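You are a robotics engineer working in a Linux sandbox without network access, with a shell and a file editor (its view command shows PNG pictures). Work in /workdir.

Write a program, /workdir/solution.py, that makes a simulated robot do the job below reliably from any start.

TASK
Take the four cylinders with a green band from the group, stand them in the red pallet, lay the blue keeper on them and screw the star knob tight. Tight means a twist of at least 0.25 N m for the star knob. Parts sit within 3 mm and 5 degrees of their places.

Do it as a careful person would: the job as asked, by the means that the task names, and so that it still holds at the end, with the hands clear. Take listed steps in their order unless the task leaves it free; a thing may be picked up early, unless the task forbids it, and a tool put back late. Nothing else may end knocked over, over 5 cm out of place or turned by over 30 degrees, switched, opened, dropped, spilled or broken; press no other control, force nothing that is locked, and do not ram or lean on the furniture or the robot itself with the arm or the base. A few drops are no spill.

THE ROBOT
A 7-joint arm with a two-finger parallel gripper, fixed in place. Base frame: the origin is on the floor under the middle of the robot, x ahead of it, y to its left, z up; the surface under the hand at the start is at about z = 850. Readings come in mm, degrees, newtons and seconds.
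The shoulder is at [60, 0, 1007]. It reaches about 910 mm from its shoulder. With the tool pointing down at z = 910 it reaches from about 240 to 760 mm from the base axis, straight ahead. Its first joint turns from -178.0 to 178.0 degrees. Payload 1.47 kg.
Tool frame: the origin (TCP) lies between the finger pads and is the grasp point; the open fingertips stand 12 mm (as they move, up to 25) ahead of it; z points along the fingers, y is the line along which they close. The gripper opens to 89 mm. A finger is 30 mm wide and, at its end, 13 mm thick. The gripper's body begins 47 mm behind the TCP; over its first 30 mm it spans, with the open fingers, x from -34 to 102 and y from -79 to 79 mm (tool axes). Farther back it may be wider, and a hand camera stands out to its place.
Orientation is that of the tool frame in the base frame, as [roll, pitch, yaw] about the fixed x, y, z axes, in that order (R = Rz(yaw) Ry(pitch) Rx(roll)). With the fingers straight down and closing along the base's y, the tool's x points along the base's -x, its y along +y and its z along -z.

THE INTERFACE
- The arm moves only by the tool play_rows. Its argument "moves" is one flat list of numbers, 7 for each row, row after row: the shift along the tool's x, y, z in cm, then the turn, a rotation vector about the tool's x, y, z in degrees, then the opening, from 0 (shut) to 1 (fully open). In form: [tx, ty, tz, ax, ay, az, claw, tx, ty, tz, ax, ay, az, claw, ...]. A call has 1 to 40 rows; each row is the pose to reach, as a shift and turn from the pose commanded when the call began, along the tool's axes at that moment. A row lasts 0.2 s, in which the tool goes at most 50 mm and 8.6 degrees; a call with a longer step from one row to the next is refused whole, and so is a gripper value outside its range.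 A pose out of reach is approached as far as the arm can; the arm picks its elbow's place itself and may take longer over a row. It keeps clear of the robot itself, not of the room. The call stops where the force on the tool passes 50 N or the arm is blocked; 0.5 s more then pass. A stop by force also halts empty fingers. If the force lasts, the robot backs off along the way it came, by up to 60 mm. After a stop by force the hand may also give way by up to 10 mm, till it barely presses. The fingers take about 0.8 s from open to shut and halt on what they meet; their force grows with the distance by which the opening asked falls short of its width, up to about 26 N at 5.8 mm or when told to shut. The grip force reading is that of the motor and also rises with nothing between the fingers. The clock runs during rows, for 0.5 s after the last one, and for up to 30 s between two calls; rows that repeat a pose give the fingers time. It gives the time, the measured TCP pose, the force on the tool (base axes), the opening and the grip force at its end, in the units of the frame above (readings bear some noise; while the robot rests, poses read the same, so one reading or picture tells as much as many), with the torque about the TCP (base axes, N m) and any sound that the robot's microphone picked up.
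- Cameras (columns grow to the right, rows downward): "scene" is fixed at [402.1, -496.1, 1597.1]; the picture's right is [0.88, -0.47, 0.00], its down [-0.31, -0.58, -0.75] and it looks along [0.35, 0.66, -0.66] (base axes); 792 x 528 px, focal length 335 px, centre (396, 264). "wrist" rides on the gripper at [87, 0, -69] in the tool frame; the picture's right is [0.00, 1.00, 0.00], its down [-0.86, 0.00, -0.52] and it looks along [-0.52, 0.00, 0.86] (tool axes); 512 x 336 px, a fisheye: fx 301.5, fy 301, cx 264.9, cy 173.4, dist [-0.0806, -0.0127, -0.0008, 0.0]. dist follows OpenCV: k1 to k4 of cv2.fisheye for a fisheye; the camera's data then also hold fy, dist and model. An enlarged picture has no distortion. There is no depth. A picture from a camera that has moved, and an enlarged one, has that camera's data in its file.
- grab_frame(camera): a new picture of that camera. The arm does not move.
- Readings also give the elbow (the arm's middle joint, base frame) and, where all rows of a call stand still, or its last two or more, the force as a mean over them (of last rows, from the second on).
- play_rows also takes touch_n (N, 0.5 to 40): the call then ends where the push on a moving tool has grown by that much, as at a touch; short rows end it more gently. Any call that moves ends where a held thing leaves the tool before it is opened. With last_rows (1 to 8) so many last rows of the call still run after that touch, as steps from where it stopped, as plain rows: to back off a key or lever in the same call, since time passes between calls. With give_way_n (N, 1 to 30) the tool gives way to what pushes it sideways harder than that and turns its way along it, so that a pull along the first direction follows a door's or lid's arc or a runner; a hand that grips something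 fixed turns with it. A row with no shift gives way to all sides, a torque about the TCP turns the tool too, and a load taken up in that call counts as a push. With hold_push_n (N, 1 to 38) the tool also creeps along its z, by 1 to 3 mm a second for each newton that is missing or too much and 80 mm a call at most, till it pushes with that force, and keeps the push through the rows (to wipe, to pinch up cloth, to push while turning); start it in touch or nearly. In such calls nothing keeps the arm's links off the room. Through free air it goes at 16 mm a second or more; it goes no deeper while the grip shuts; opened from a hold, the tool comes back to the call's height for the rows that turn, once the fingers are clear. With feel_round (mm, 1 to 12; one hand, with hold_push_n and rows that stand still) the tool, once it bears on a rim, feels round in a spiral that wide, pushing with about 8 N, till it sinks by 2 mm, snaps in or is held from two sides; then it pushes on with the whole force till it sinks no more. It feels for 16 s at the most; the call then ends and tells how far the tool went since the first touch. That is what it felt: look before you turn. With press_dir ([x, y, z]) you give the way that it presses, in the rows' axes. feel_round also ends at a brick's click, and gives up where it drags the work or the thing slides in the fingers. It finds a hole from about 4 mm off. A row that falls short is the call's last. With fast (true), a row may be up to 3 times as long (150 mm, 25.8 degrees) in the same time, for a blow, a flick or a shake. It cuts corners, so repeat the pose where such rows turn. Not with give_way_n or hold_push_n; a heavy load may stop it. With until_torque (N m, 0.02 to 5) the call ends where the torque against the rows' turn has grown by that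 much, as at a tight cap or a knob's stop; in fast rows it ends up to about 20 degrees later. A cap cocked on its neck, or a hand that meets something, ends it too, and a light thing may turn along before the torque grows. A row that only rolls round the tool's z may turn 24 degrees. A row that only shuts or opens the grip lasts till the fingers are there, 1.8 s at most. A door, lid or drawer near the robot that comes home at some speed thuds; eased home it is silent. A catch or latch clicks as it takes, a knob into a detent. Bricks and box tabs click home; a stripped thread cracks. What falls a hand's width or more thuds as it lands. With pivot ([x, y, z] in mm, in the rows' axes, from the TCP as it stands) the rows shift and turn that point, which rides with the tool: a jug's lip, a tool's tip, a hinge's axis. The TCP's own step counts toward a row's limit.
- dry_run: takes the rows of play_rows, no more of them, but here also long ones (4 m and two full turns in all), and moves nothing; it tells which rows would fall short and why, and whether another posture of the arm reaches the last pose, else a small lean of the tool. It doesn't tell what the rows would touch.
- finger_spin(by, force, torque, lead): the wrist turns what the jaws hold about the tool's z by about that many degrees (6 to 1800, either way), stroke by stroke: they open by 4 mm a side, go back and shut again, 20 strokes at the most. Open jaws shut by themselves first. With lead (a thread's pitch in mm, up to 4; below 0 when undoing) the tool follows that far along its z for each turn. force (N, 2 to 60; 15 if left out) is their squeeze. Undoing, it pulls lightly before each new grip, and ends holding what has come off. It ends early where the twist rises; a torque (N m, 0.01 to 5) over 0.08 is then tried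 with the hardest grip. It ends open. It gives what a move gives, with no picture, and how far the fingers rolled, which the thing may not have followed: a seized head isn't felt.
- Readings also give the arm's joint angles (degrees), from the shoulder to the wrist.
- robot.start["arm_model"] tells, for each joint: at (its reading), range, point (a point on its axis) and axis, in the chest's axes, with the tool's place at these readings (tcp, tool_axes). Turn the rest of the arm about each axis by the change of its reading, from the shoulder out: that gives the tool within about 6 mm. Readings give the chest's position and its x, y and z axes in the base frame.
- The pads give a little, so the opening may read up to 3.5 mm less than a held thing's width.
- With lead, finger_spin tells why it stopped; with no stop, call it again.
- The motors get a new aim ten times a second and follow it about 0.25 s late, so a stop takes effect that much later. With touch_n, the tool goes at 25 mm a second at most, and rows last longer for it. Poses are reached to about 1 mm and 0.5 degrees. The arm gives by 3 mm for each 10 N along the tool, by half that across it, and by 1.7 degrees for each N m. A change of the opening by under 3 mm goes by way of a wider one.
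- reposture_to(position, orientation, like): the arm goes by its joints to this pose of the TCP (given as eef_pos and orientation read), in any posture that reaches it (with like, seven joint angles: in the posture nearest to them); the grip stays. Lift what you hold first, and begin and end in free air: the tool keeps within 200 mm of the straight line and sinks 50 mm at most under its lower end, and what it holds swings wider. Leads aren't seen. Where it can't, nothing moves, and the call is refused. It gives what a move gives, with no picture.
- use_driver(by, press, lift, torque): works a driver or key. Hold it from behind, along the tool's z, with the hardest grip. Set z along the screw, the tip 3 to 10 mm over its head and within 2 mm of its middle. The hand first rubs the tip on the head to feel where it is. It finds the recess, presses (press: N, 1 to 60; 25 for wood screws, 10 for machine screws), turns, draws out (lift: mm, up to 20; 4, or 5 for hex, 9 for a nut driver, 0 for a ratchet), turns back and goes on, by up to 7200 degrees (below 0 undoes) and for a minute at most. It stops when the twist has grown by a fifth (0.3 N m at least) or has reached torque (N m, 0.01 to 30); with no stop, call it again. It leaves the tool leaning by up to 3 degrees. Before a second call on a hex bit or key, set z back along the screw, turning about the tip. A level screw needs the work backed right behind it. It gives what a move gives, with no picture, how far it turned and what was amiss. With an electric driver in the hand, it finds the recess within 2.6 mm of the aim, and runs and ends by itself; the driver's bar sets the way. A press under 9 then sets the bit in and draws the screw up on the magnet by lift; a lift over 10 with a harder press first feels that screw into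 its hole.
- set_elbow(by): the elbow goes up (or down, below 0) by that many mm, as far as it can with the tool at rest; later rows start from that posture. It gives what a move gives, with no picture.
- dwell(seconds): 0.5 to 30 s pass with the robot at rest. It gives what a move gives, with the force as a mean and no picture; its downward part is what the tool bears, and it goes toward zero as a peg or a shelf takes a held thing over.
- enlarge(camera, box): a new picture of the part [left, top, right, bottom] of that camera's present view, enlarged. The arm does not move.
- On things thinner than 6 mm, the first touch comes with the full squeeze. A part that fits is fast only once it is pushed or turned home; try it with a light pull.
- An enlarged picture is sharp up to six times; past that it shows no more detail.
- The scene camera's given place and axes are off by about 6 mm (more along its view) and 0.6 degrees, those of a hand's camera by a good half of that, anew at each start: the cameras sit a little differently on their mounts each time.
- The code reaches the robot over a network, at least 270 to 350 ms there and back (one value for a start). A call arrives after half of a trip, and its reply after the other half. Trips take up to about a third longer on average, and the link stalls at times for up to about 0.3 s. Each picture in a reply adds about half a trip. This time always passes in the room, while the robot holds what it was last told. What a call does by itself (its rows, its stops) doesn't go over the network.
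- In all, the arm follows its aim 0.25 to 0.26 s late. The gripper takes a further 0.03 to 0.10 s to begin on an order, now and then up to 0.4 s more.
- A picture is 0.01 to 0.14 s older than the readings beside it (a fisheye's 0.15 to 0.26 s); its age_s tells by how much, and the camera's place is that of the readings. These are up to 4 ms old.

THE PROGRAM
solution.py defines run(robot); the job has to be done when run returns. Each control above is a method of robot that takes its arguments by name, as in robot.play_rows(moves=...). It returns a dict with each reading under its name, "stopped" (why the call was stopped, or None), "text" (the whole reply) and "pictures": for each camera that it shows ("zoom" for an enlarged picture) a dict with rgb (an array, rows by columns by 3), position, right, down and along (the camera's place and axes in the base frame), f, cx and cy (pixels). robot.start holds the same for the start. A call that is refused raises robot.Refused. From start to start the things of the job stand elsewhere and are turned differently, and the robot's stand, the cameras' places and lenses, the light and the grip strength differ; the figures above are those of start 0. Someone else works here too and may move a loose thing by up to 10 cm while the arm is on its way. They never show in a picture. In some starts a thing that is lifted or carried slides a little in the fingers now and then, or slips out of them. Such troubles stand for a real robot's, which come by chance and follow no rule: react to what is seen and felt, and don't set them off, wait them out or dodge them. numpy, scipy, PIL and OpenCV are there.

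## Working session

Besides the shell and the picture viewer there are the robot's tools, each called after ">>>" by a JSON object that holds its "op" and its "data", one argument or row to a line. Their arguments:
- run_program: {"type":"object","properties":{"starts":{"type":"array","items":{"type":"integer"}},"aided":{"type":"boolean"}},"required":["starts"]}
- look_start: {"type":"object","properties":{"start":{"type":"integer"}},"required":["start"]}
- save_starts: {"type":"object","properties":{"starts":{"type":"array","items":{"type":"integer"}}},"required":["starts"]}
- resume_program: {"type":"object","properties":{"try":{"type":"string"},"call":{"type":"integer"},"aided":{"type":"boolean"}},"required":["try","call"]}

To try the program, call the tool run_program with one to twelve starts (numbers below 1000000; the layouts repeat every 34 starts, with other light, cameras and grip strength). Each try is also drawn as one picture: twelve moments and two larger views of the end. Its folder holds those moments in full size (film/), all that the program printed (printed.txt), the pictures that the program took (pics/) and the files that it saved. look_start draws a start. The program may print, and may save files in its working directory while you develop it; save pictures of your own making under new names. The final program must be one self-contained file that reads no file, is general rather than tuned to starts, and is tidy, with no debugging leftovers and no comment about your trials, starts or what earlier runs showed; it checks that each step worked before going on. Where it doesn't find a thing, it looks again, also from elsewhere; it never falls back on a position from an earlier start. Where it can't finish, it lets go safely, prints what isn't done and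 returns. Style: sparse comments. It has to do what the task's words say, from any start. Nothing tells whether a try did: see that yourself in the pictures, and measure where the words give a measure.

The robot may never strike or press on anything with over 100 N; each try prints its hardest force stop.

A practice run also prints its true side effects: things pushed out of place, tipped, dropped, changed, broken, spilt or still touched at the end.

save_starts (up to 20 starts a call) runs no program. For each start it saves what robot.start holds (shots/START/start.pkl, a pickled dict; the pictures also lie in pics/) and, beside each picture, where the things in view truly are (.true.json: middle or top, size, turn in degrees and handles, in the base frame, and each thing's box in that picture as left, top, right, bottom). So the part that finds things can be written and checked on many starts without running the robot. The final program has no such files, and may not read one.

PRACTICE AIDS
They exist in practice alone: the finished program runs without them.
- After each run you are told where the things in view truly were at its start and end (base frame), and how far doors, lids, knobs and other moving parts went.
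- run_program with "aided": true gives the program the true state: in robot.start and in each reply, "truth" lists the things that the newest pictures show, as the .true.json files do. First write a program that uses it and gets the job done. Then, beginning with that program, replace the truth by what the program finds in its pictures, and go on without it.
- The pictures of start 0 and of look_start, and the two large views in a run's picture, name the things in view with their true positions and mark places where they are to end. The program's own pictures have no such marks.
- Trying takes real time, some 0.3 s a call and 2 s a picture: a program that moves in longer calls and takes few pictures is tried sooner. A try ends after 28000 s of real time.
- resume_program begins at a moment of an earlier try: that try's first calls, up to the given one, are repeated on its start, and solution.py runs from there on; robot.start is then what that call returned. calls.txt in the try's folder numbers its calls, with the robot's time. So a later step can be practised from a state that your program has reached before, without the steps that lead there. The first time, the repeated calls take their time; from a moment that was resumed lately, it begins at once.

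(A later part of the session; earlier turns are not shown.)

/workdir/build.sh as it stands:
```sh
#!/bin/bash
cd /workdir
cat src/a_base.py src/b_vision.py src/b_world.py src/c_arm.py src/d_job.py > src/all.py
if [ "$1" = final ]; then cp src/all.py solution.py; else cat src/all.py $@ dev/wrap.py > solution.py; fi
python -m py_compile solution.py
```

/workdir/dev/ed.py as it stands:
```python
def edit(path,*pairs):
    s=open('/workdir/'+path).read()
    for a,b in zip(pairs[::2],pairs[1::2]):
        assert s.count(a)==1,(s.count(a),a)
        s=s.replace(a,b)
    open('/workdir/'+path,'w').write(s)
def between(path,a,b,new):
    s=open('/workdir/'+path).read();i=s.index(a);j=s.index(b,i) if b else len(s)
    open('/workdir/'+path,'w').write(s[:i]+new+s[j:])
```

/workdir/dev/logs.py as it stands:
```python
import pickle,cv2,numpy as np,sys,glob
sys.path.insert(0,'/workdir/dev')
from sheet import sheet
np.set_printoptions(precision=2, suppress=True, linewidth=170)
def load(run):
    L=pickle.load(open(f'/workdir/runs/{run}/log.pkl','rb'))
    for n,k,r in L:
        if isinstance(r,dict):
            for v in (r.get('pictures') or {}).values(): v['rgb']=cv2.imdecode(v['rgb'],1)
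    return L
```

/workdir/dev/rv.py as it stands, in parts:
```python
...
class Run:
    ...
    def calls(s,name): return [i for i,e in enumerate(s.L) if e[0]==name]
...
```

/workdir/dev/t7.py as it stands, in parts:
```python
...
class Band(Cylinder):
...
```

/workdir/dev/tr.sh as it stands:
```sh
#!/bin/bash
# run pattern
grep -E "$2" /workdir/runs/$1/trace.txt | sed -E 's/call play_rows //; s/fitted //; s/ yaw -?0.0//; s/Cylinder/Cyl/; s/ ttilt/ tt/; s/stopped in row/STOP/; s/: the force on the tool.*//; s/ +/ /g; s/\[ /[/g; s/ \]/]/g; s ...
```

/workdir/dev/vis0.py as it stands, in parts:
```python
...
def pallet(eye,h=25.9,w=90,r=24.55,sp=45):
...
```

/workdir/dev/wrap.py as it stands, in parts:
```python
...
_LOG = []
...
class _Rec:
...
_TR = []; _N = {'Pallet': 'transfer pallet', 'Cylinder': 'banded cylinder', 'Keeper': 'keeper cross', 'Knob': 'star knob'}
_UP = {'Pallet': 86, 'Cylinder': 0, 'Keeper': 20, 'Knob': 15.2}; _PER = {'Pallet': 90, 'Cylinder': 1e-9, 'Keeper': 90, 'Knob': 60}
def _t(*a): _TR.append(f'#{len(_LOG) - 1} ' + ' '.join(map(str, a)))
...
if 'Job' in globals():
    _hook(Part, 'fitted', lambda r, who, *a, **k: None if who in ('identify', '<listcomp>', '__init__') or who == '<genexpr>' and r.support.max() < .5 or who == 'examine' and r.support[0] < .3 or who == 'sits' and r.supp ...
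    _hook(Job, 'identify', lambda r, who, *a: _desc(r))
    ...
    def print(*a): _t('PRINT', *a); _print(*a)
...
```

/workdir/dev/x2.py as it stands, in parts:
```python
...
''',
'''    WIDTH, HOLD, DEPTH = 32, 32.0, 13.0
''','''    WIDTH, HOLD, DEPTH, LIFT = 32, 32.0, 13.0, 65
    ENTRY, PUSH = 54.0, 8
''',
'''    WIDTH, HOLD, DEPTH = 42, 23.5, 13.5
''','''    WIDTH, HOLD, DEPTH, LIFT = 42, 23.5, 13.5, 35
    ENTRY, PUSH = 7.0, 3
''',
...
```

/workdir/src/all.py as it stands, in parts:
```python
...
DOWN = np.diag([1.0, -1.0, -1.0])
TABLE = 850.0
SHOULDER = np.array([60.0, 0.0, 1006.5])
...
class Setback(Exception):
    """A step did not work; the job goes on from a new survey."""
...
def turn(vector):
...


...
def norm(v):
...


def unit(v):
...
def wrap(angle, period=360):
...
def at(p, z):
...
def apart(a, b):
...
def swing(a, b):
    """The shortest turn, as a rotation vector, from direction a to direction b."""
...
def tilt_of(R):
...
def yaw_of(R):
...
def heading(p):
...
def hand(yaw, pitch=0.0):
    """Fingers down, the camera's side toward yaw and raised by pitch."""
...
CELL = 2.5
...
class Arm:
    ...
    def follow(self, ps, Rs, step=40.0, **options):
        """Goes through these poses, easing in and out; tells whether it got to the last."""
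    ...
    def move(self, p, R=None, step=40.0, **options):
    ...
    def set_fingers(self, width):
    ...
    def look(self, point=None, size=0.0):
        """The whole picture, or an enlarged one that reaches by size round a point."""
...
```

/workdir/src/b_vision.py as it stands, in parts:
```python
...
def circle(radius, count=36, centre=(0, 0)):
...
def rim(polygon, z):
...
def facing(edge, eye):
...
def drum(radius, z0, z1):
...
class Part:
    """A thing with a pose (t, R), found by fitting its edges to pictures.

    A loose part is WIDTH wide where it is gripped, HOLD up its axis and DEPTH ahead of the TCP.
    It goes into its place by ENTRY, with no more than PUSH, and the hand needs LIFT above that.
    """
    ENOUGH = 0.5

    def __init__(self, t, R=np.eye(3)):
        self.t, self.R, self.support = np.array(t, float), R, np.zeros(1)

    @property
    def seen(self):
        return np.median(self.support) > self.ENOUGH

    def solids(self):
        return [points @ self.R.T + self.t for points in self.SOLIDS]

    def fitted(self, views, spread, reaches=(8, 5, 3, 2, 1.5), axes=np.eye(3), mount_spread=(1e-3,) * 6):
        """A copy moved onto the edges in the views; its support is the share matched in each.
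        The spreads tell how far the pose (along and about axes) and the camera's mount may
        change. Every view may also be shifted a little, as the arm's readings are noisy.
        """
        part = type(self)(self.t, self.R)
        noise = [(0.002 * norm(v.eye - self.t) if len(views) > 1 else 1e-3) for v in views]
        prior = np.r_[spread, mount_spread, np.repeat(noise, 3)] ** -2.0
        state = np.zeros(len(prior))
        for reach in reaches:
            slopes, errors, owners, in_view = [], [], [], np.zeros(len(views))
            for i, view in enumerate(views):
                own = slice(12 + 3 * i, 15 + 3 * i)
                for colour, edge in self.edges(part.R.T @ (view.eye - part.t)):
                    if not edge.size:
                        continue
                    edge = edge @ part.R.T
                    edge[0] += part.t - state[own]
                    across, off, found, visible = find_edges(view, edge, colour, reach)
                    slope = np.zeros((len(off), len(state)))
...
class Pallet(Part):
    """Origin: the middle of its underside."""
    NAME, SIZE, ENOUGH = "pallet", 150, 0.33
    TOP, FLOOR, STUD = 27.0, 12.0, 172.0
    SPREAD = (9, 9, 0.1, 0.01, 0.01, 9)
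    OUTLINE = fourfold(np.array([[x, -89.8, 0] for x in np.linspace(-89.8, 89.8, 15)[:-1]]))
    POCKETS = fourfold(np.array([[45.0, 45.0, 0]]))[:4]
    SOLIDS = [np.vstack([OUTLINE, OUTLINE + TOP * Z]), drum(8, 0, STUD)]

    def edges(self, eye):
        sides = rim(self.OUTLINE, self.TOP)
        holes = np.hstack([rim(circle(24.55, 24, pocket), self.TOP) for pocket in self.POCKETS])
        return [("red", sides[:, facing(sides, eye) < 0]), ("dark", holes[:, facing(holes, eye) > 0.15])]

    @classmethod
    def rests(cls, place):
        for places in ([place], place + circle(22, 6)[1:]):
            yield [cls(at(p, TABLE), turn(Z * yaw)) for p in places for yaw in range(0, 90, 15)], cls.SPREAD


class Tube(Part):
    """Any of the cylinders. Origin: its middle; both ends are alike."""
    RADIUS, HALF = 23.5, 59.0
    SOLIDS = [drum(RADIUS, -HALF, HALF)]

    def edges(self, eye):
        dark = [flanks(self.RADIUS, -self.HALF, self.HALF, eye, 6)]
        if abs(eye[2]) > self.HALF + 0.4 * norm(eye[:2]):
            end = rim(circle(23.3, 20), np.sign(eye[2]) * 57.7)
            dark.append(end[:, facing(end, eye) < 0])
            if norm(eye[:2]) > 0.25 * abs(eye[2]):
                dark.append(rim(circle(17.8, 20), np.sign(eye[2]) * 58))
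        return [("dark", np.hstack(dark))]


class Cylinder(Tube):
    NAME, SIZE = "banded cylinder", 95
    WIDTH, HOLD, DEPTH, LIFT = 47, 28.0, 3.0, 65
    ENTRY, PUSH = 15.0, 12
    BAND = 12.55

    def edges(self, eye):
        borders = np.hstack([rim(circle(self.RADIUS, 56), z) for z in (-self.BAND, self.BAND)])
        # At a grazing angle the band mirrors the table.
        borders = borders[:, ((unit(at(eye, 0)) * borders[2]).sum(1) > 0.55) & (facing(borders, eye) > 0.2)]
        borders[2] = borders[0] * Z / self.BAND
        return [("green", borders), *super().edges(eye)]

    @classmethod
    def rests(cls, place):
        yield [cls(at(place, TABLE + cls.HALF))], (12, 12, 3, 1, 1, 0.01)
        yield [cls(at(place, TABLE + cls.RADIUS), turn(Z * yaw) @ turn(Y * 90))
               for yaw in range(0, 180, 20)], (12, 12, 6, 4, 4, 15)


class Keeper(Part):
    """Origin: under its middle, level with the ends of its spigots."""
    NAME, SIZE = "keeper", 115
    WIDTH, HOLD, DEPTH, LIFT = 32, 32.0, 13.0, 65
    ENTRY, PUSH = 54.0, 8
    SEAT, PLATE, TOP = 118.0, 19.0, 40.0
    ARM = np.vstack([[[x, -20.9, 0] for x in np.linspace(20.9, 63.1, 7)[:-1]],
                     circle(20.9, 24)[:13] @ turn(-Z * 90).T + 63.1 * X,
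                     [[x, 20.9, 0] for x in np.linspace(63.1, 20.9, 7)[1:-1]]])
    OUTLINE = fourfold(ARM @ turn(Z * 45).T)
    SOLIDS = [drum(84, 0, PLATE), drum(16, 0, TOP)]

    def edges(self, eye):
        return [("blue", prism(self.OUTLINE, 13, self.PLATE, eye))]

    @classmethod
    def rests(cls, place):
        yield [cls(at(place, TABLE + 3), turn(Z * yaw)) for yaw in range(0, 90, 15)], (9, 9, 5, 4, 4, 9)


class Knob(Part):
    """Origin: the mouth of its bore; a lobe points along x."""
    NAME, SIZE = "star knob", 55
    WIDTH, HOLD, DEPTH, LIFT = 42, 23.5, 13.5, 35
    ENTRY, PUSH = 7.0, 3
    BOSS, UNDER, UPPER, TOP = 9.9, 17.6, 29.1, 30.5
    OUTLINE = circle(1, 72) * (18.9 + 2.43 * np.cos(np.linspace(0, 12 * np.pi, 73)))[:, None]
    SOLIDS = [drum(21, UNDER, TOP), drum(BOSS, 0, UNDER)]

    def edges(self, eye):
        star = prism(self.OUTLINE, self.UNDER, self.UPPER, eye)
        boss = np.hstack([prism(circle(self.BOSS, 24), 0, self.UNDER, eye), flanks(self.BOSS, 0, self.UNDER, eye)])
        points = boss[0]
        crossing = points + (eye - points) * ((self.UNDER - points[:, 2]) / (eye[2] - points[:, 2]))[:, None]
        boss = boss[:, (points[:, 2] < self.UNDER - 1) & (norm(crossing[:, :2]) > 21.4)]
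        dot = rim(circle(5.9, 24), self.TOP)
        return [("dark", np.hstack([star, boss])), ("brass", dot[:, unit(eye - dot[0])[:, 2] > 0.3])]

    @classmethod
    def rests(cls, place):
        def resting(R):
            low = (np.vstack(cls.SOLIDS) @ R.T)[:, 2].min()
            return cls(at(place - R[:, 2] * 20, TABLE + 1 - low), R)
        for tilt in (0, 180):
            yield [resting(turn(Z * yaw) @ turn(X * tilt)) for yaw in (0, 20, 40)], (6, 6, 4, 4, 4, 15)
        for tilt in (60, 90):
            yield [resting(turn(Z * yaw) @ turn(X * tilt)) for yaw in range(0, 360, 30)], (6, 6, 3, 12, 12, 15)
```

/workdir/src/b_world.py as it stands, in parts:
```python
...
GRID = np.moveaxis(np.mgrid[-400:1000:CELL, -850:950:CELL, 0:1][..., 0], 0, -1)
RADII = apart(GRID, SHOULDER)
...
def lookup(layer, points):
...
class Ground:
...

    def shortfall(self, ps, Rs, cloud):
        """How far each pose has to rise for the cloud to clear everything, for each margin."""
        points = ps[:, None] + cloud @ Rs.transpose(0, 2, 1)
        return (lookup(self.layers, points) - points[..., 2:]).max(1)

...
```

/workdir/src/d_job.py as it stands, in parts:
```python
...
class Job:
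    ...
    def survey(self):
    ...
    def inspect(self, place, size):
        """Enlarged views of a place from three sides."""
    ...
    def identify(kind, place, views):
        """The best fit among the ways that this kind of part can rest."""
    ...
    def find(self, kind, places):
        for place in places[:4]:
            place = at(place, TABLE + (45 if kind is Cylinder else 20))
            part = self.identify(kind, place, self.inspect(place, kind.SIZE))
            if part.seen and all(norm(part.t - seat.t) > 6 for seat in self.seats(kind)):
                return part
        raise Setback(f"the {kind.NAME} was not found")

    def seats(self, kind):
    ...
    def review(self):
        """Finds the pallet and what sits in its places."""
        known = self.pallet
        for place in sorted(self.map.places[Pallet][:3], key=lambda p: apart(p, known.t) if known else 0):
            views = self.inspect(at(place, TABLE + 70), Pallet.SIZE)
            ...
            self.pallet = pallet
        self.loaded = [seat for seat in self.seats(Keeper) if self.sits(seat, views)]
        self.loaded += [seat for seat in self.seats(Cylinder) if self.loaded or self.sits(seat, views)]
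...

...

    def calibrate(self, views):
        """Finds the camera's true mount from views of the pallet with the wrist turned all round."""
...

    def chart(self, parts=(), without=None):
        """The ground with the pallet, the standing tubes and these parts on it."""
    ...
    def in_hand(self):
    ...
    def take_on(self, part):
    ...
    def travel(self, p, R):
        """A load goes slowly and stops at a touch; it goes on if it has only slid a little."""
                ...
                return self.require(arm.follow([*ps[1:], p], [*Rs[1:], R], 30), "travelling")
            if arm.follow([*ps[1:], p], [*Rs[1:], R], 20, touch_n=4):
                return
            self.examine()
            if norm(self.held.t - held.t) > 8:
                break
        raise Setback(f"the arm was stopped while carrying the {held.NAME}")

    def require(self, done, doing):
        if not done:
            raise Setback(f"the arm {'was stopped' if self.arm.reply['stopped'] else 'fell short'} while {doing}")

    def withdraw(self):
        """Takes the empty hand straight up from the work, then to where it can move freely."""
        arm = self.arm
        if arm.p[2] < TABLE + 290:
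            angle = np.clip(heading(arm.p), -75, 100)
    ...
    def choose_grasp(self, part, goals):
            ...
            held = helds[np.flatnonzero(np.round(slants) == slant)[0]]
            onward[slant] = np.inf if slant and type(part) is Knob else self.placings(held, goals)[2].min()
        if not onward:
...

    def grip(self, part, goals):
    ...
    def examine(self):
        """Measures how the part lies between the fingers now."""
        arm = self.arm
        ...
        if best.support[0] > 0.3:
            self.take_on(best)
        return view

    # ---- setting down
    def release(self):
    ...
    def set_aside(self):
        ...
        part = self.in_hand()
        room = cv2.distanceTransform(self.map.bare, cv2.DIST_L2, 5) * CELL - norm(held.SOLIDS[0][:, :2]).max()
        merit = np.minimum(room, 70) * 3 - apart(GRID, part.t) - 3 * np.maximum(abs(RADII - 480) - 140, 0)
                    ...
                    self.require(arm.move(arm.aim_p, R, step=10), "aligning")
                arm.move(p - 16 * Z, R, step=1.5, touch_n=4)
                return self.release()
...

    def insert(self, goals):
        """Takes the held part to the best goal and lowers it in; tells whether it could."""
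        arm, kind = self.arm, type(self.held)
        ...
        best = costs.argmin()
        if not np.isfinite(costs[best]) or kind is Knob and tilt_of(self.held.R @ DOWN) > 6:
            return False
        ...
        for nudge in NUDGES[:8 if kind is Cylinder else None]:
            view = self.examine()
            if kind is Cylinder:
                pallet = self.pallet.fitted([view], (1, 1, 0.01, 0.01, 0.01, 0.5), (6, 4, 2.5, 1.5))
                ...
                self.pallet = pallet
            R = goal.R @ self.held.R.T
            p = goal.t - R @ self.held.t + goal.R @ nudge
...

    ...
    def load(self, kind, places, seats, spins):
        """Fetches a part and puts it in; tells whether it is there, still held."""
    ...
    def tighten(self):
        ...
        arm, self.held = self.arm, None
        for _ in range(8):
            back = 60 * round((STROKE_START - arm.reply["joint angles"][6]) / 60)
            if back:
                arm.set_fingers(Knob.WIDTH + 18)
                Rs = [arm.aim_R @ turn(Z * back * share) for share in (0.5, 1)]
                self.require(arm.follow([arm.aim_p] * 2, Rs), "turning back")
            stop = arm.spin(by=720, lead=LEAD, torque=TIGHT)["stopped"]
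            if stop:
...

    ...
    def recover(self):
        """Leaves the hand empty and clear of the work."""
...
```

```bash
cd /workdir && cat > dev/x5.py <<'EOF'
from ed import *
V='src/b_vision.py'
between(V,'class Cylinder(Tube):','    @classmethod\n    def rests(cls, place):\n        yield [cls(at(place, TABLE + cls.HALF))]','''class Band(Part):
    """The green band round a tube's middle."""
    HALF = 12.55

    def edges(self, eye):
        borders = np.hstack([rim(circle(Tube.RADIUS, 56), z) for z in (-self.HALF, self.HALF)])
        # At a grazing angle the band mirrors the table.
        borders = borders[:, ((unit(at(eye, 0)) * borders[2]).sum(1) > 0.55) & (facing(borders, eye) > 0.2)]
        borders[2] = borders[0] * Z / self.HALF
        return [("green", borders)]


class Cylinder(Tube):
    NAME, SIZE = "banded cylinder", 95
    WIDTH, HOLD, DEPTH = 47, 28.0, 3.0
    SLANT, ENTRY, PUSH, LIFT = 17, 15.0, 12, 65

    def edges(self, eye):
        return Band(self.t).edges(eye) + super().edges(eye)

    def shows_in(self, views):
        return Band(self.t, self.R).shows_in(views)

''')
edit(V,
'''    WIDTH, HOLD, DEPTH, LIFT = 32, 32.0, 13.0, 65
    ENTRY, PUSH = 54.0, 8
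''','''    WIDTH, HOLD, DEPTH = 32, 32.0, 13.0
    SLANT, ENTRY, PUSH, LIFT = 36, 54.0, 8, 65
''',
'''    WIDTH, HOLD, DEPTH, LIFT = 42, 23.5, 13.5, 35
    ENTRY, PUSH = 7.0, 3
''','''    WIDTH, HOLD, DEPTH = 42, 23.5, 13.5
    SLANT, ENTRY, PUSH, LIFT = 2, 7.0, 3, 35
''',
'''    It goes into its place by ENTRY, with no more than PUSH, and the hand needs LIFT above that.
''','''    Held within SLANT of the tool's axis, it goes into its place by ENTRY, with no more than PUSH;
    the hand needs LIFT above that.
''',
'''    def solids(self):
''','''    def shows_in(self, views):
        """Whether the views show the part at this very pose."""
        fit = self.fitted(views, (3, 3, 5, 1.5, 1.5, 3))
        return fit.support.sum() > 0.3 and norm(fit.t - self.t) < 6 and norm(swing(fit.R[:, 2], self.R[:, 2])) < 4

    def solids(self):
''',
'''            slopes, errors, owners, in_view = [], [], [], np.zeros(len(views))
''','''            slopes, errors, owners, in_view = [np.zeros((0, len(state)))], [[]], [], np.zeros(len(views))
''',
'''class Tube(Part):
''','''class Zone(Part):
    """The room in which a pallet may stand once it has been moved."""
    SOLIDS = [drum(230, 0, Pallet.STUD)]


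class Tube(Part):
''')
J='src/d_job.py'
between(J,'''        self.loaded = [seat for seat in self.seats(Keeper) if self.sits''','    def calibrate(','''        self.loaded = [seat for seat in self.seats(Keeper) if seat.shows_in(views)]
        self.loaded += [seat for seat in self.seats(Cylinder) if self.loaded or seat.shows_in(views)]
        return views

''')
edit(J,
'''            part = self.identify(kind, place, self.inspect(place, kind.SIZE))
            if part.seen and all(''','''            views = self.inspect(place, kind.SIZE)
            part = self.identify(kind, place, views)
            if part.seen and part.shows_in(views) and all(''',
'''np.inf if slant and type(part) is Knob else''','''np.inf if abs(slant) > part.SLANT else''',
'''kind is Knob and tilt_of(self.held.R @ DOWN) > 6:''','''tilt_of(self.held.R @ DOWN) > kind.SLANT + 4:''',
'''        room = cv2.distanceTransform(self.map.bare, cv2.DIST_L2, 5) * CELL''','''        free = self.map.bare * (self.ground.layers[..., 0] <= TABLE)
        room = cv2.distanceTransform(free, cv2.DIST_L2, 5) * CELL''',
'''arm.move(p - 16 * Z, R, step=1.5, touch_n=4)''','''arm.move(p - 30 * Z, R, step=1.5, touch_n=4)''',
'''            self.take_on(best)
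        return view
''','''            self.take_on(best)
''',
'''    def insert(self, goals):
''','''    def sight(self, goal):
        """Makes sure that the pallet is still under the hand; a cylinder's goal follows it."""
        below = self.loaded[0] if type(goal) is Knob else self.pallet
        fit = below.fitted([self.arm.look(goal.t, 120)], (1, 1, 0.01, 0.01, 0.01, 0.5), (6, 4, 2.5, 1.5))
        if fit.support[0] < 0.1:
            self.ground = self.chart([Zone(self.pallet.t)])
            raise Setback("the pallet is no longer where it was")
        if type(goal) is not Cylinder:
            return goal
        self.pallet = fit
        return Cylinder(fit.t + fit.R @ below.R.T @ (goal.t - below.t), goal.R)

    def insert(self, goals):
''',
'''        for _ in range(8):
            back = 60''','''        for _ in range(20):
            back = 60''',
'''                arm.set_fingers(Knob.WIDTH + 18)
''','''                if arm.holding:
                    arm.set_fingers(Knob.WIDTH + 18)
''',
'by=720','by=180')
between(J,'''            view = self.examine()
''','''            R = goal.R @ self.held.R.T''','''            goal = self.sight(goal)
            self.examine()
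''')
edit('dev/wrap.py',"who == 'sits'","who == 'shows_in'","_N = {","_N = {'Band': 'banded cylinder', ","_UP = {","_UP = {'Band': 0, ","_PER = {","_PER = {'Band': 1e-9, ")
EOF
(cd dev && python x5.py) && ./build.sh
```

```text
(no output)
```

>>> {"op": "run_program", "data": {
  "starts": [41,45,47,54,56,57,58,59,60,61,63,64],
  "aided": true
}}

```text
start 41: the program ran to its end; ended at 1140 s after 462 calls; force stops 0; side effects: none; picture: runs/028_start41/film.png
truly, at the start (base frame, mm): transfer pallet middle [207.0, 319.0, 936.0], turned 112.0 degrees; banded cylinder middle [379.0, 664.0, 909.0], turned -28.0 degrees; banded cylinder middle [345.0, 527.0, 909.0], turned -24.0 degrees; banded cylinder middle [434.0, 438.0, 909.0], turned 26.0 degrees; banded cylinder middle [258.0, 645.0, 909.0], turned -167.0 degrees; keeper cross middle [590.0, 336.0, 872.0], turned 76.0 degrees; star knob middle [466.0, 136.0, 865.0], turned 71.0 degrees; keeper tray middle [511.0, 237.0, 857.0], turned -48.0 degrees
truly, at the end (base frame, mm): transfer pallet middle [207.0, 319.0, 936.0], turned 112.0 degrees; banded cylinder middle [182.0, 260.0, 921.0], turned -62.0 degrees; banded cylinder middle [266.0, 295.0, 921.0], turned -121.0 degrees; banded cylinder middle [231.0, 377.0, 921.0], turned 36.0 degrees; banded cylinder middle [148.0, 344.0, 921.0], turned -60.0 degrees; keeper cross middle [207.0, 319.0, 988.0], turned 112.0 degrees; star knob middle [207.0, 319.0, 1023.0], turned -167.0 degrees
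Setback: the arm was stopped while carrying the banded cylinder.
Setback: the arm was stopped while carrying the banded cylinder.
Setback: the arm was stopped while rising.
Done: four cylinders and the keeper are on the pallet, and the knob is tight.

start 45: the program ran to its end; ended at 966 s after 365 calls; force stops 0; side effects: none; picture: runs/028_start45/film.png
truly, at the start (base frame, mm): transfer pallet middle [286.0, 281.0, 936.0], turned -57.0 degrees; banded cylinder middle [294.0, 567.0, 909.0], turned 48.0 degrees; banded cylinder middle [255.0, 480.0, 909.0], turned -144.0 degrees; banded cylinder middle [396.0, 411.0, 909.0], turned -94.0 degrees; banded cylinder middle [450.0, 343.0, 909.0], turned 150.0 degrees; keeper cross middle [381.0, 46.0, 872.0], turned -79.0 degrees; star knob middle [617.0, 316.0, 865.0], turned -45.0 degrees; keeper tray middle [504.0, 105.0, 857.0], turned -42.0 degrees; black cylinder middle [525.0, 407.0, 909.0], turned 66.0 degrees
truly, at the end (base frame, mm): transfer pallet middle [286.0, 281.0, 936.0], turned -57.0 degrees; banded cylinder middle [274.0, 219.0, 921.0], turned -173.0 degrees; banded cylinder middle [300.0, 342.0, 921.0], turned -104.0 degrees; banded cylinder middle [224.0, 294.0, 921.0], turned 87.0 degrees; banded cylinder middle [347.0, 268.0, 921.0], turned 140.0 degrees; keeper cross middle [286.0, 281.0, 988.0], turned 33.0 degrees; star knob middle [286.0, 281.0, 1023.0], turned 112.0 degrees
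Done: four cylinders and the keeper are on the pallet, and the knob is tight.

start 47: the program ran to its end; ended at 1071 s after 411 calls; force stops 0; side effects: none; picture: runs/028_start47/film.png
truly, at the start (base frame, mm): transfer pallet middle [373.0, 291.0, 936.0], turned -168.0 degrees; banded cylinder middle [636.0, 489.0, 909.0], turned 95.0 degrees; banded cylinder middle [625.0, 89.0, 909.0], turned 76.0 degrees; banded cylinder middle [545.0, 268.0, 909.0], turned 61.0 degrees; banded cylinder middle [636.0, 262.0, 909.0], turned 91.0 degrees; keeper cross middle [349.0, -25.0, 874.0], turned -121.0 degrees; star knob middle [574.0, -8.0, 865.0], turned 153.0 degrees
truly, at the end (base frame, mm): transfer pallet middle [373.0, 291.0, 936.0], turned -168.0 degrees; banded cylinder middle [337.0, 237.0, 921.0], turned -3.0 degrees; banded cylinder middle [426.0, 256.0, 921.0], turned 6.0 degrees; banded cylinder middle [408.0, 343.0, 921.0], turned 91.0 degrees; banded cylinder middle [319.0, 326.0, 921.0], turned -79.0 degrees; keeper cross middle [373.0, 290.0, 988.0], turned -78.0 degrees; star knob middle [373.0, 291.0, 1023.0], turned -135.0 degrees
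Done: four cylinders and the keeper are on the pallet, and the knob is tight.

start 54: the program ran to its end; ended at 968 s after 371 calls; force stops 0; side effects: none; picture: runs/028_start54/film.png
truly, at the start (base frame, mm): transfer pallet middle [238.0, 358.0, 936.0], turned 43.0 degrees; banded cylinder middle [404.0, 440.0, 909.0], turned 145.0 degrees; banded cylinder middle [159.0, 528.0, 909.0], turned 95.0 degrees; banded cylinder middle [359.0, 585.0, 909.0], turned -14.0 degrees; banded cylinder middle [217.0, 711.0, 909.0], turned -159.0 degrees; keeper cross middle [380.0, 174.0, 873.0], turned -58.0 degrees; star knob middle [535.0, 273.0, 869.0], turned 41.0 degrees; keeper tray middle [483.0, 219.0, 857.0], turned -51.0 degrees; black cylinder middle [490.0, 514.0, 909.0], turned 66.0 degrees; black cylinder middle [563.0, 513.0, 909.0], turned 103.0 degrees; black cylinder middle [488.0, 587.0, 909.0], turned 29.0 degrees; black cylinder middle [560.0, 588.0, 909.0], turned 140.0 degrees
truly, at the end (base frame, mm): transfer pallet middle [238.0, 358.0, 936.0], turned 43.0 degrees; banded cylinder middle [302.0, 355.0, 921.0], turned 62.0 degrees; banded cylinder middle [241.0, 422.0, 921.0], turned 104.0 degrees; banded cylinder middle [174.0, 360.0, 921.0], turned 166.0 degrees; banded cylinder middle [235.0, 294.0, 921.0], turned -179.0 degrees; keeper cross middle [237.0, 358.0, 988.0], turned 42.0 degrees; star knob middle [238.0, 358.0, 1023.0], turned -176.0 degrees
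Done: four cylinders and the keeper are on the pallet, and the knob is tight.

start 56: the program ran to its end; ended at 949 s after 366 calls; force stops 0; side effects: none; picture: runs/028_start56/film.png
truly, at the start (base frame, mm): transfer pallet middle [231.0, 301.0, 936.0], turned -94.0 degrees; banded cylinder middle [455.0, 480.0, 909.0], turned -48.0 degrees; banded cylinder middle [390.0, 612.0, 909.0], turned -19.0 degrees; banded cylinder middle [483.0, 312.0, 909.0], turned -65.0 degrees; banded cylinder middle [355.0, 464.0, 909.0], turned -77.0 degrees; keeper cross middle [543.0, 95.0, 874.0], turned -44.0 degrees; star knob middle [377.0, 201.0, 865.0], turned -130.0 degrees; black cylinder middle [560.0, 372.0, 909.0], turned 66.0 degrees; black cylinder middle [559.0, 446.0, 909.0], turned 29.0 degrees; black cylinder middle [634.0, 372.0, 909.0], turned 103.0 degrees; black cylinder middle [555.0, 519.0, 909.0], turned -8.0 degrees; black cylinder middle [631.0, 447.0, 909.0], turned 140.0 degrees; keeper tray middle [568.0, 71.0, 857.0], turned -44.0 degrees; black cylinder middle [554.0, 595.0, 909.0], turned -45.0 degrees
truly, at the end (base frame, mm): transfer pallet middle [231.0, 301.0, 936.0], turned -94.0 degrees; banded cylinder middle [272.0, 254.0, 921.0], turned -138.0 degrees; banded cylinder middle [183.0, 259.0, 921.0], turned -8.0 degrees; banded cylinder middle [278.0, 343.0, 921.0], turned -74.0 degrees; banded cylinder middle [188.0, 350.0, 921.0], turned -7.0 degrees; keeper cross middle [230.0, 301.0, 988.0], turned -4.0 degrees; star knob middle [231.0, 301.0, 1023.0], turned 2.0 degrees
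Done: four cylinders and the keeper are on the pallet, and the knob is tight.

start 57: the program ran to its end; ended at 987 s after 360 calls; force stops 0; side effects: none; picture: runs/028_start57/film.png
truly, at the start (base frame, mm): transfer pallet middle [211.0, 360.0, 936.0], turned 42.0 degrees; banded cylinder middle [370.0, 676.0, 909.0], turned -29.0 degrees; banded cylinder middle [241.0, 569.0, 909.0], turned -34.0 degrees; banded cylinder middle [300.0, 519.0, 909.0], turned -109.0 degrees; banded cylinder middle [380.0, 581.0, 909.0], turned 133.0 degrees; keeper cross middle [474.0, 312.0, 873.0], turned -137.0 degrees; star knob middle [634.0, 145.0, 865.0], turned -48.0 degrees; black cylinder middle [490.0, 514.0, 909.0], turned 66.0 degrees; black cylinder middle [488.0, 587.0, 909.0], turned 29.0 degrees; keeper tray middle [452.0, 231.0, 857.0], turned -45.0 degrees; black cylinder middle [484.0, 660.0, 909.0], turned -8.0 degrees; black cylinder middle [563.0, 513.0, 909.0], turned 103.0 degrees; black cylinder middle [560.0, 588.0, 909.0], turned 140.0 degrees
truly, at the end (base frame, mm): transfer pallet middle [211.0, 360.0, 936.0], turned 42.0 degrees; banded cylinder middle [207.0, 298.0, 921.0], turned 32.0 degrees; banded cylinder middle [274.0, 357.0, 921.0], turned -75.0 degrees; banded cylinder middle [215.0, 423.0, 921.0], turned -20.0 degrees; banded cylinder middle [146.0, 365.0, 921.0], turned 2.0 degrees; keeper cross middle [211.0, 361.0, 988.0], turned -139.0 degrees; star knob middle [211.0, 360.0, 1023.0], turned 134.0 degrees
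Done: four cylinders and the keeper are on the pallet, and the knob is tight.

start 58: the program ran to its end; ended at 986 s after 358 calls; force stops 0; side effects: none; picture: runs/028_start58/film.png
truly, at the start (base frame, mm): transfer pallet middle [261.0, 262.0, 936.0], turned -135.0 degrees; banded cylinder middle [357.0, 547.0, 909.0], turned 137.0 degrees; banded cylinder middle [412.0, 500.0, 909.0], turned 42.0 degrees; banded cylinder middle [591.0, 276.0, 909.0], turned 43.0 degrees; banded cylinder middle [119.0, 393.0, 909.0], turned -140.0 degrees; keeper cross middle [487.0, 9.0, 873.0], turned 143.0 degrees; star knob middle [646.0, 101.0, 869.0], turned 91.0 degrees; keeper tray middle [543.0, 102.0, 857.0], turned -35.0 degrees; black cylinder middle [525.0, 408.0, 909.0], turned 66.0 degrees; black cylinder middle [599.0, 407.0, 909.0], turned 103.0 degrees
truly, at the end (base frame, mm): transfer pallet middle [261.0, 262.0, 936.0], turned -135.0 degrees; banded cylinder middle [261.0, 198.0, 921.0], turned -73.0 degrees; banded cylinder middle [197.0, 261.0, 921.0], turned 92.0 degrees; banded cylinder middle [324.0, 262.0, 921.0], turned 23.0 degrees; banded cylinder middle [261.0, 325.0, 921.0], turned -129.0 degrees; keeper cross middle [261.0, 262.0, 988.0], turned -135.0 degrees; star knob middle [261.0, 262.0, 1023.0], turned -126.0 degrees
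Done: four cylinders and the keeper are on the pallet, and the knob is tight.

start 59: the program ran to its end; ended at 977 s after 358 calls; force stops 0; side effects: none; picture: runs/028_start59/film.png
truly, at the start (base frame, mm): transfer pallet middle [221.0, 354.0, 936.0], turned -7.0 degrees; banded cylinder middle [249.0, 695.0, 909.0], turned -64.0 degrees; banded cylinder middle [428.0, 429.0, 909.0], turned -18.0 degrees; banded cylinder middle [322.0, 548.0, 909.0], turned 148.0 degrees; banded cylinder middle [358.0, 624.0, 909.0], turned 175.0 degrees; keeper cross middle [472.0, 183.0, 874.0], turned -111.0 degrees; star knob middle [635.0, 289.0, 865.0], turned -161.0 degrees; keeper tray middle [537.0, 183.0, 857.0], turned -49.0 degrees
truly, at the end (base frame, mm): transfer pallet middle [221.0, 354.0, 936.0], turned -7.0 degrees; banded cylinder middle [171.0, 314.0, 921.0], turned -74.0 degrees; banded cylinder middle [271.0, 393.0, 921.0], turned -38.0 degrees; banded cylinder middle [181.0, 404.0, 921.0], turned -161.0 degrees; banded cylinder middle [261.0, 304.0, 921.0], turned -175.0 degrees; keeper cross middle [221.0, 354.0, 988.0], turned -7.0 degrees; star knob middle [221.0, 354.0, 1023.0], turned 5.0 degrees
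Done: four cylinders and the keeper are on the pallet, and the knob is tight.

start 60: the program ran to its end; ended at 966 s after 365 calls; force stops 0; side effects: none; picture: runs/028_start60/film.png
truly, at the start (base frame, mm): transfer pallet middle [182.0, 401.0, 936.0], turned -48.0 degrees; banded cylinder middle [431.0, 473.0, 909.0], turned 137.0 degrees; banded cylinder middle [390.0, 642.0, 909.0], turned -39.0 degrees; banded cylinder middle [352.0, 444.0, 909.0], turned -7.0 degrees; banded cylinder middle [296.0, 505.0, 909.0], turned 17.0 degrees; keeper cross middle [389.0, 202.0, 873.0], turned -131.0 degrees; star knob middle [578.0, 138.0, 865.0], turned -6.0 degrees; black cylinder middle [490.0, 514.0, 909.0], turned 66.0 degrees; black cylinder middle [488.0, 587.0, 909.0], turned 29.0 degrees; keeper tray middle [483.0, 253.0, 857.0], turned -32.0 degrees; black cylinder middle [563.0, 513.0, 909.0], turned 103.0 degrees; black cylinder middle [560.0, 588.0, 909.0], turned 140.0 degrees; black cylinder middle [484.0, 660.0, 909.0], turned -8.0 degrees
truly, at the end (base frame, mm): transfer pallet middle [182.0, 401.0, 936.0], turned -48.0 degrees; banded cylinder middle [118.0, 404.0, 921.0], turned -103.0 degrees; banded cylinder middle [179.0, 336.0, 921.0], turned -49.0 degrees; banded cylinder middle [185.0, 463.0, 921.0], turned 92.0 degrees; banded cylinder middle [245.0, 396.0, 921.0], turned -54.0 degrees; keeper cross middle [182.0, 400.0, 988.0], turned -49.0 degrees; star knob middle [182.0, 401.0, 1023.0], turned -165.0 degrees
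Done: four cylinders and the keeper are on the pallet, and the knob is tight.

start 61: the program ran to its end; ended at 967 s after 360 calls; force stops 0; side effects: none; picture: runs/028_start61/film.png
truly, at the start (base frame, mm): transfer pallet middle [186.0, 357.0, 936.0], turned -115.0 degrees; banded cylinder middle [282.0, 639.0, 909.0], turned 98.0 degrees; banded cylinder middle [380.0, 315.0, 909.0], turned 144.0 degrees; banded cylinder middle [442.0, 377.0, 909.0], turned 80.0 degrees; banded cylinder middle [525.0, 313.0, 909.0], turned -45.0 degrees; keeper cross middle [643.0, 134.0, 872.0], turned -45.0 degrees; star knob middle [367.0, 70.0, 865.0], turned -18.0 degrees; keeper tray middle [494.0, 147.0, 857.0], turned -46.0 degrees
truly, at the end (base frame, mm): transfer pallet middle [186.0, 357.0, 936.0], turned -115.0 degrees; banded cylinder middle [207.0, 298.0, 921.0], turned 78.0 degrees; banded cylinder middle [165.0, 416.0, 921.0], turned -126.0 degrees; banded cylinder middle [245.0, 378.0, 921.0], turned 89.0 degrees; banded cylinder middle [126.0, 336.0, 921.0], turned 166.0 degrees; keeper cross middle [185.0, 357.0, 988.0], turned -25.0 degrees; star knob middle [186.0, 357.0, 1023.0], turned 13.0 degrees
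Done: four cylinders and the keeper are on the pallet, and the knob is tight.

start 63: the program ran to its end; ended at 1051 s after 401 calls; force stops 0; side effects: none; picture: runs/028_start63/film.png
truly, at the start (base frame, mm): transfer pallet middle [164.0, 313.0, 936.0], turned 9.0 degrees; banded cylinder middle [339.0, 727.0, 909.0], turned -67.0 degrees; banded cylinder middle [208.0, 603.0, 909.0], turned -107.0 degrees; banded cylinder middle [431.0, 373.0, 909.0], turned 89.0 degrees; banded cylinder middle [338.0, 516.0, 909.0], turned 172.0 degrees; keeper cross middle [375.0, 110.0, 873.0], turned 177.0 degrees; star knob middle [582.0, 245.0, 865.0], turned -148.0 degrees
truly, at the end (base frame, mm): transfer pallet middle [164.0, 313.0, 936.0], turned 9.0 degrees; banded cylinder middle [126.0, 262.0, 921.0], turned 104.0 degrees; banded cylinder middle [215.0, 276.0, 921.0], turned 93.0 degrees; banded cylinder middle [200.0, 365.0, 921.0], turned 139.0 degrees; banded cylinder middle [112.0, 350.0, 921.0], turned -117.0 degrees; keeper cross middle [163.0, 313.0, 988.0], turned -171.0 degrees; star knob middle [164.0, 313.0, 1023.0], turned -108.0 degrees
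Done: four cylinders and the keeper are on the pallet, and the knob is tight.

start 64: the program ran to its end; ended at 1200 s after 464 calls; force stops 0; side effects: none; picture: runs/028_start64/film.png
truly, at the start (base frame, mm): transfer pallet middle [208.0, 327.0, 936.0], turned 42.0 degrees; banded cylinder middle [398.0, 616.0, 909.0], turned 25.0 degrees; banded cylinder middle [595.0, 257.0, 909.0], turned 25.0 degrees; banded cylinder middle [304.0, 582.0, 909.0], turned -168.0 degrees; banded cylinder middle [395.0, 438.0, 909.0], turned 145.0 degrees; keeper cross middle [362.0, 84.0, 872.0], turned 93.0 degrees; star knob middle [492.0, 178.0, 869.0], turned -142.0 degrees; black cylinder middle [525.0, 408.0, 909.0], turned 66.0 degrees; keeper tray middle [519.0, 110.0, 857.0], turned -46.0 degrees; black cylinder middle [599.0, 407.0, 909.0], turned 103.0 degrees; black cylinder middle [523.0, 481.0, 909.0], turned 29.0 degrees; black cylinder middle [596.0, 482.0, 909.0], turned 140.0 degrees; black cylinder middle [520.0, 554.0, 909.0], turned -8.0 degrees
truly, at the end (base frame, mm): transfer pallet middle [208.0, 327.0, 936.0], turned 42.0 degrees; banded cylinder middle [204.0, 263.0, 921.0], turned -142.0 degrees; banded cylinder middle [211.0, 391.0, 921.0], turned 146.0 degrees; banded cylinder middle [145.0, 330.0, 921.0], turned -83.0 degrees; banded cylinder middle [271.0, 323.0, 921.0], turned 125.0 degrees; keeper cross middle [208.0, 327.0, 988.0], turned 42.0 degrees; star knob middle [208.0, 327.0, 1023.0], turned 3.0 degrees
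Setback: the arm was stopped while carrying the banded cylinder.
Setback: the arm was stopped while carrying the banded cylinder.
Setback: the banded cylinder has left the fingers.
Setback: the banded cylinder has left the fingers.
Done: four cylinders and the keeper are on the pallet, and the knob is tight.
```

```bash
cd /workdir && for s in 41 64; do echo $s; dev/tr.sh 028_start$s '.' | grep -v "shows_in" | grep -B5 -A4 "PRINT Setback" | sed -E 's/ T=\[[^]]*\]//' | cut -c1-112; done
```

```text
41
#152 route to [149. 344. 1005.] z 968..1005 len 321 twist -74
#153 t=325 p=[245.7 624.7 969.] F=[-0.4,0.1,0.5] o=49.1 STOP 4
#154 examine Cyl [243.1 624.3 915.] tilt 1.4 sup [0.5] err [-2.9 0.3 6.] tt 0
#154 examine Cyl [245.6 624.3 910.7] tilt 0.6 sup [0.78] err [-0.4 0.3 1.7] tt 0
#154 take_on [9.5 -0.4 57.5] axis [-0.3 8.7 0.] open 49.1
#154 PRINT Setback: the arm was stopped while carrying the banded cylinder.
#156 examine Cyl [245.6 625.2 927.] tilt 0.4 sup [0.82] err [-1.4 -0.8 -1.] tt 0
#156 take_on [9.7 0.2 58.] axis [0.2 8.7 0.] open 46.2
#156 route to [171. 565. 994.] z 994..994 len 96 twist -104
#158 t=336 p=[170.4 563.7 992.5] F=[-0.1,0.0,-6.0] o=46.2 
--
#252 t=530 p=[376.2 660.2 990.2] F=[-0.4,-0.9,-0.8] o=49.6 STOP 2
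#253 examine Cyl [378.3 664.4 925.8] tilt 2.8 sup [0.36] err [1.3 0.4 -8.2] tt 0
#253 examine Cyl [377.2 662.3 922.3] tilt 2.5 sup [0.31] err [1.2 4.3 13.3] tt 0
#253 examine Cyl [375.6 659.1 910.8] tilt 2.3 sup [0.65] err [-0.4 1.1 1.8] tt 0
#253 take_on [-21.4 0.2 76.6] axis [1.5 -16.4 0.] open 49.6
#253 PRINT Setback: the arm was stopped while carrying the banded cylinder.
#254 t=532 p=[376.3 660.5 1008.6] F=[0.4,-0.3,-1.1] o=0.0 STOP 5: the held thing left the too 
#254 PRINT Setback: the arm was stopped while rising.
#279 review Pallet [206.6 320.7 850.1] tilt 0.0 sup [0.51 0.92 0.74] err [-0.4 1.7 0.1] yaw -0.1 tt 0
#285 identify Cyl [363.6 663.6 911.] tilt 0.3 sup [0.83 0.7 0.74] err [-0.4 0.6 2.] tt 0
#285 choose_grasp [363. 663. 942.] r 729 twist 5 lean 15
#288 grip Cyl [365.3 664.8 911.1] tilt 0.4 sup [0.71] err [1.3 1.8 2.1] tt 0
64
#153 take_on [0.1 0.1 32.2] axis [0.5 0.1 0.] open 46.5
#153 route to [144. 329. 1004.] z 967..1004 len 353 twist -104
#154 t=348 p=[260.9 570.9 968.] F=[-1.7,-0.4,0.6] o=51.5 STOP 5
#155 examine Cyl [262. 575.2 916.] tilt 2.1 sup [0.52] err [2. 3.2 7.] tt 1
#155 take_on [4.7 -0. 52.] axis [0.4 -1.8 0.] open 51.5
#155 PRINT Setback: the arm was stopped while carrying the banded cylinder.
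#157 examine Cyl [262.3 572.3 928.1] tilt 0.7 sup [0.79] err [0.3 0.3 0.1] tt 1
#157 take_on [1.4 -0.1 59.3] axis [0.6 0.1 0.] open 46.2
#157 route to [192. 554. 994.] z 994..995 len 72 twist -6
#159 t=358 p=[202.4 557.2 997.] F=[-0.3,-0.1,1.2] o=47.5 STOP 7
#160 examine Cyl [203.6 563.7 919.5] tilt 2.4 sup [0.4] err [2.6 4.7 10.5] tt 0
#160 examine Cyl [202.6 560.2 911.1] tilt 2.0 sup [0.64] err [1.6 1.2 2.1] tt 0
#160 take_on [3.5 -0.9 85.9] axis [-0.6 -1.2 0.] open 47.5
#160 PRINT Setback: the arm was stopped while carrying the banded cylinder.
#161 PRINT Setback: the banded cylinder has left the fingers.
#185 review Pallet [207.4 326.8 850.] tilt 0.0 sup [0.72 0.86 0.76] err [-0.6 -0.2 -0.] yaw -0.1 tt 0
#191 identify Cyl [199.8 558.7 910.7] tilt 0.3 sup [0.77 0.88 0.73] err [-1.2 -0.3 1.7] tt 0
#191 choose_grasp [200. 559. 942.] r 576 twist -44 lean 0
#194 grip Cyl [200.4 559.2 909.8] tilt 0.5 sup [0.73] err [-0.6 0.2 0.8] tt 0
--
#250 t=563 p=[400.1 394.5 974.9] F=[0.8,-0.9,-0.2] o=48.8 STOP 14
#251 route to [206. 259. 1006.] z 971..1009 len 351 twist 141
#252 t=576 p=[293.8 215.1 996.4] F=[0.8,-0.4,-0.1] o=0.0 
#253 t=582 p=[207.7 260.3 979.8] F=[0.7,0.4,-0.4] o=0.0 
#254 sight Pallet [207.3 326.6 850.] tilt 0.0 sup [0.52] err [-0.7 -0.4 0.] yaw 0.1 tt 0
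#254 PRINT Setback: the banded cylinder has left the fingers.
#279 review Pallet [208.2 326.6 850.] tilt 0.0 sup [0.69 0.93 0.64] err [0.2 -0.4 0.] yaw -0.1 tt 0
#285 identify Cyl [406.5 422. 909.8] tilt 0.2 sup [0.74 0.62 0.75] err [-0.5 1. 0.8] tt 0
#285 choose_grasp [407. 422. 941.] r 546 twist 31 lean 0
#288 grip Cyl [407.1 420.8 909.3] tilt 0.6 sup [0.71] err [0.1 -0.2 0.3] tt 0
```

```bash
cd /workdir/dev && cat > t8.py <<'EOF'
from rv import *
import glob,sys,os
for d in sorted(glob.glob(f'../runs/{sys.argv[1]}_*')):
    r=Run(os.path.basename(d));ks=r.calls('finger_spin')
    if not ks: continue
    J=np.array([r.L[i][2]['joint angles'] for i in ks]);P=np.array([r.pose[i][0] for i in ks])
    print(d[-7:],len(ks),'rolled',int(sum(r.L[i][2]['fingers rolled'] for i in ks)),'J7',J[:,6].min().round(),J[:,6].max().round(),'J3',J[:,2].min().round(),J[:,2].max().round(),'drift',np.ptp(P[:,:2],axis=0).round(1),'tilt',max(tilt_of(r.pose[i][1]@DOWN) for i in ks).round(1),'last',r.L[ks[-1]][2]['fingers rolled'],(r.L[ks[-1]][2]['stopped'] or '')[-12:], 'sight',np.round(sorted(float(x) for x in re.findall(r'sight \w+ .*sup \[(.*?)\]',r.trace))[:2],2), 'tries',len(re.findall('sight',r.trace)))
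EOF
python t8.py 028
```

```text
start41 14 rolled 2171 J7 -82.0 70.0 J3 11.0 36.0 drift [2.9 1.6] tilt 1.3 last 1.0 ue asked for sight [0.27 0.35] tries 6
start45 14 rolled 2171 J7 -96.0 76.0 J3 8.0 38.0 drift [4.2 1.9] tilt 1.7 last 1.0 ue asked for sight [0.3  0.32] tries 6
start47 14 rolled 2172 J7 -72.0 88.0 J3 14.0 33.0 drift [1.4 1.2] tilt 0.7 last 1.0 ue asked for sight [0.3  0.33] tries 6
start54 14 rolled 2171 J7 -75.0 82.0 J3 18.0 46.0 drift [1.9 2.3] tilt 0.8 last 1.0 ue asked for sight [0.29 0.33] tries 6
start56 14 rolled 2172 J7 -77.0 73.0 J3 8.0 34.0 drift [3.7 2.4] tilt 1.7 last 1.0 ue asked for sight [0.23 0.39] tries 6
start57 14 rolled 2172 J7 -104.0 72.0 J3 16.0 43.0 drift [1.6 1.1] tilt 2.1 last 1.0 ue asked for sight [0.25 0.25] tries 6
start58 14 rolled 2172 J7 -95.0 73.0 J3 5.0 34.0 drift [2.4 2. ] tilt 2.7 last 1.0 ue asked for sight [0.31 0.34] tries 6
start59 14 rolled 2171 J7 -98.0 80.0 J3 16.0 43.0 drift [1.6 1.7] tilt 2.4 last 1.0 ue asked for sight [0.26 0.37] tries 6
start60 14 rolled 2172 J7 -97.0 80.0 J3 23.0 48.0 drift [2.9 2. ] tilt 3.0 last 1.0 ue asked for sight [0.38 0.43] tries 6
start61 14 rolled 2172 J7 -78.0 80.0 J3 18.0 40.0 drift [5.3 3.3] tilt 0.8 last 1.0 ue asked for sight [0.22 0.38] tries 6
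start63 14 rolled 2172 J7 -98.0 66.0 J3 10.0 38.0 drift [3.5 3.1] tilt 2.2 last 1.0 ue asked for sight [0.32 0.35] tries 6
start64 14 rolled 2171 J7 -73.0 78.0 J3 13.0 37.0 drift [1.6 1. ] tilt 1.8 last 1.0 ue asked for sight [0.35 0.36] tries 7
```

```bash
cd /workdir && cat > dev/x6.py <<'EOF'
from ed import *
J='src/d_job.py'
edit(J,
'''            if arm.follow([*ps[1:], p], [*Rs[1:], R], 20, touch_n=4):
                return
            self.examine()
            if norm(self.held.t - held.t) > 8:
                break
        raise Setback(f"the arm was stopped while carrying the {held.NAME}")
''','''            if arm.follow([*ps[1:], p], [*Rs[1:], R], 20, touch_n=4):
                return
            if self.table_bears_load():
                self.release()
                raise Setback(f"the {held.NAME} has slid down onto the table")
            if not self.examine() or norm(self.held.t - held.t) > 8:
                break
        raise Setback(f"the arm was stopped while carrying the {held.NAME}")

    def table_bears_load(self):
        """Whether a cylinder's weight has gone from the hand with nothing but the table under it."""
        part = self.in_hand()
        return (type(part) is Cylinder and self.arm.reply["contact_force"][2] > -2
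                and self.ground.is_bare(part.solids()[0]).all())
''',
'''        """Measures how the part lies between the fingers now."""''','''        """Measures how the part lies between the fingers now; tells whether it was seen there."""''',
'''            self.take_on(best)
''','''            self.take_on(best)
        return best.support[0] > 0.3
''',
'''self.map.bare * (self.ground.layers[..., 0] <= TABLE)''','''self.map.bare * self.ground.is_bare(GRID)''',
'''            goal = self.sight(goal)
            self.examine()
''','''            goal = self.sight(goal)
            if not self.examine():
                raise Setback(f"the {kind.NAME} is not seen between the fingers")
''',
'''            self.examine()
            if self.in_hand().t[2] < goal.t[2] + 3.5:''','''            if self.examine() and self.in_hand().t[2] < goal.t[2] + 3.5:''',
'''                Rs = [arm.aim_R @ turn(Z * back * share) for share in (0.5, 1)]
                self.require(arm.follow([arm.aim_p] * 2, Rs), "turning back")
''','''                Rs = [hand(yaw_of(arm.R @ DOWN) - back * share) for share in (0.5, 1)]
                self.require(arm.follow([at(self.pallet.t, arm.p[2])] * 2, Rs), "turning back")
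''')
edit('src/b_world.py','''    def shortfall(self''','''    def is_bare(self, points):
        return lookup(self.layers, points)[..., 0] <= TABLE

    def shortfall(self''')
EOF
(cd dev && python x6.py) && cat > dev/k4.py <<'EOF'


# practice only: lays a part down in an awkward way first, then runs the job
_real = run
def run(robot):
    job = Job(robot); arm = job.arm
    job.withdraw(); job.survey(); views = job.review(); job.ground = job.chart(); job.calibrate(views)
    mode = int(round(job.pallet.t[0] / 5)) % 2 if MODE is None else MODE
    kind = Knob if mode else Cylinder
    for _ in range(3):
        try:
            part = job.find(kind, sorted(job.map.places[kind][:1 if mode else 4], key=lambda p: apart(p, SHOULDER)))
            job.grip(part, [part]); break
        except Setback: job.recover(); job.withdraw(); job.survey()
    arm.move(arm.aim_p + 26 * Z, step=6); job.examine()
    room = cv2.distanceTransform(job.map.bare * job.ground.is_bare(GRID), cv2.DIST_L2, 5) * CELL
    merit = np.minimum(room, 150) - 2 * np.maximum(abs(RADII - 500) - 60, 0) - 0.05 * apart(GRID, arm.p)
    spot = GRID.reshape(-1, 3)[merit.argmax()]
    yaw = heading(spot) + np.random.default_rng(int(job.pallet.t[1])).uniform(-110, 110)
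    job.travel(at(spot, arm.p[2] + 20), hand(yaw))
    R = hand(yaw, -42 if mode else -32)
    low = (job.held.solids()[0] @ R.T)[:, 2].min() if not mode else (np.vstack(job.held.solids()) @ R.T)[:, 2].min()
    arm.move(arm.aim_p, R, step=10)
    arm.move(at(spot, TABLE - low + (12 if mode else 2)), R, step=3, touch_n=4)
    arm.set_fingers(88)
    arm.move(arm.aim_p + 120 * Z, step=10)
    arm.look()
    print('laid', [(t['centre'], t['tilt']) for t in _LOG[-1][2]['truth'] if t['name'] == _N[kind.__name__] and t['tilt'] > 5])
    robot.start = {**robot.start, **arm.reply}
    _real(robot)
MODE = None
EOF
./build.sh dev/k4.py; python - <<'EOF'
import pickle
L=pickle.load(open('/workdir/dev/layouts.pkl','rb'))
print([(s,int(round([t for t in L[s] if t['name']=='transfer pallet'][0]['centre'][0]/5))%2,[t for t in L[s] if t['name']=='transfer pallet'][0]['centre'][0]) for s in range(14)])
EOF
```

```text
[(0, 1, 186.0), (1, 1, 193.0), (2, 1, 133.0), (3, 0, 150.0), (4, 1, 264.0), (5, 0, 260.0), (6, 0, 192.0), (7, 1, 207.0), (8, 0, 299.0), (9, 0, 271.0), (10, 0, 211.0), (11, 1, 286.0), (12, 0, 200.0), (13, 1, 373.0)]
```

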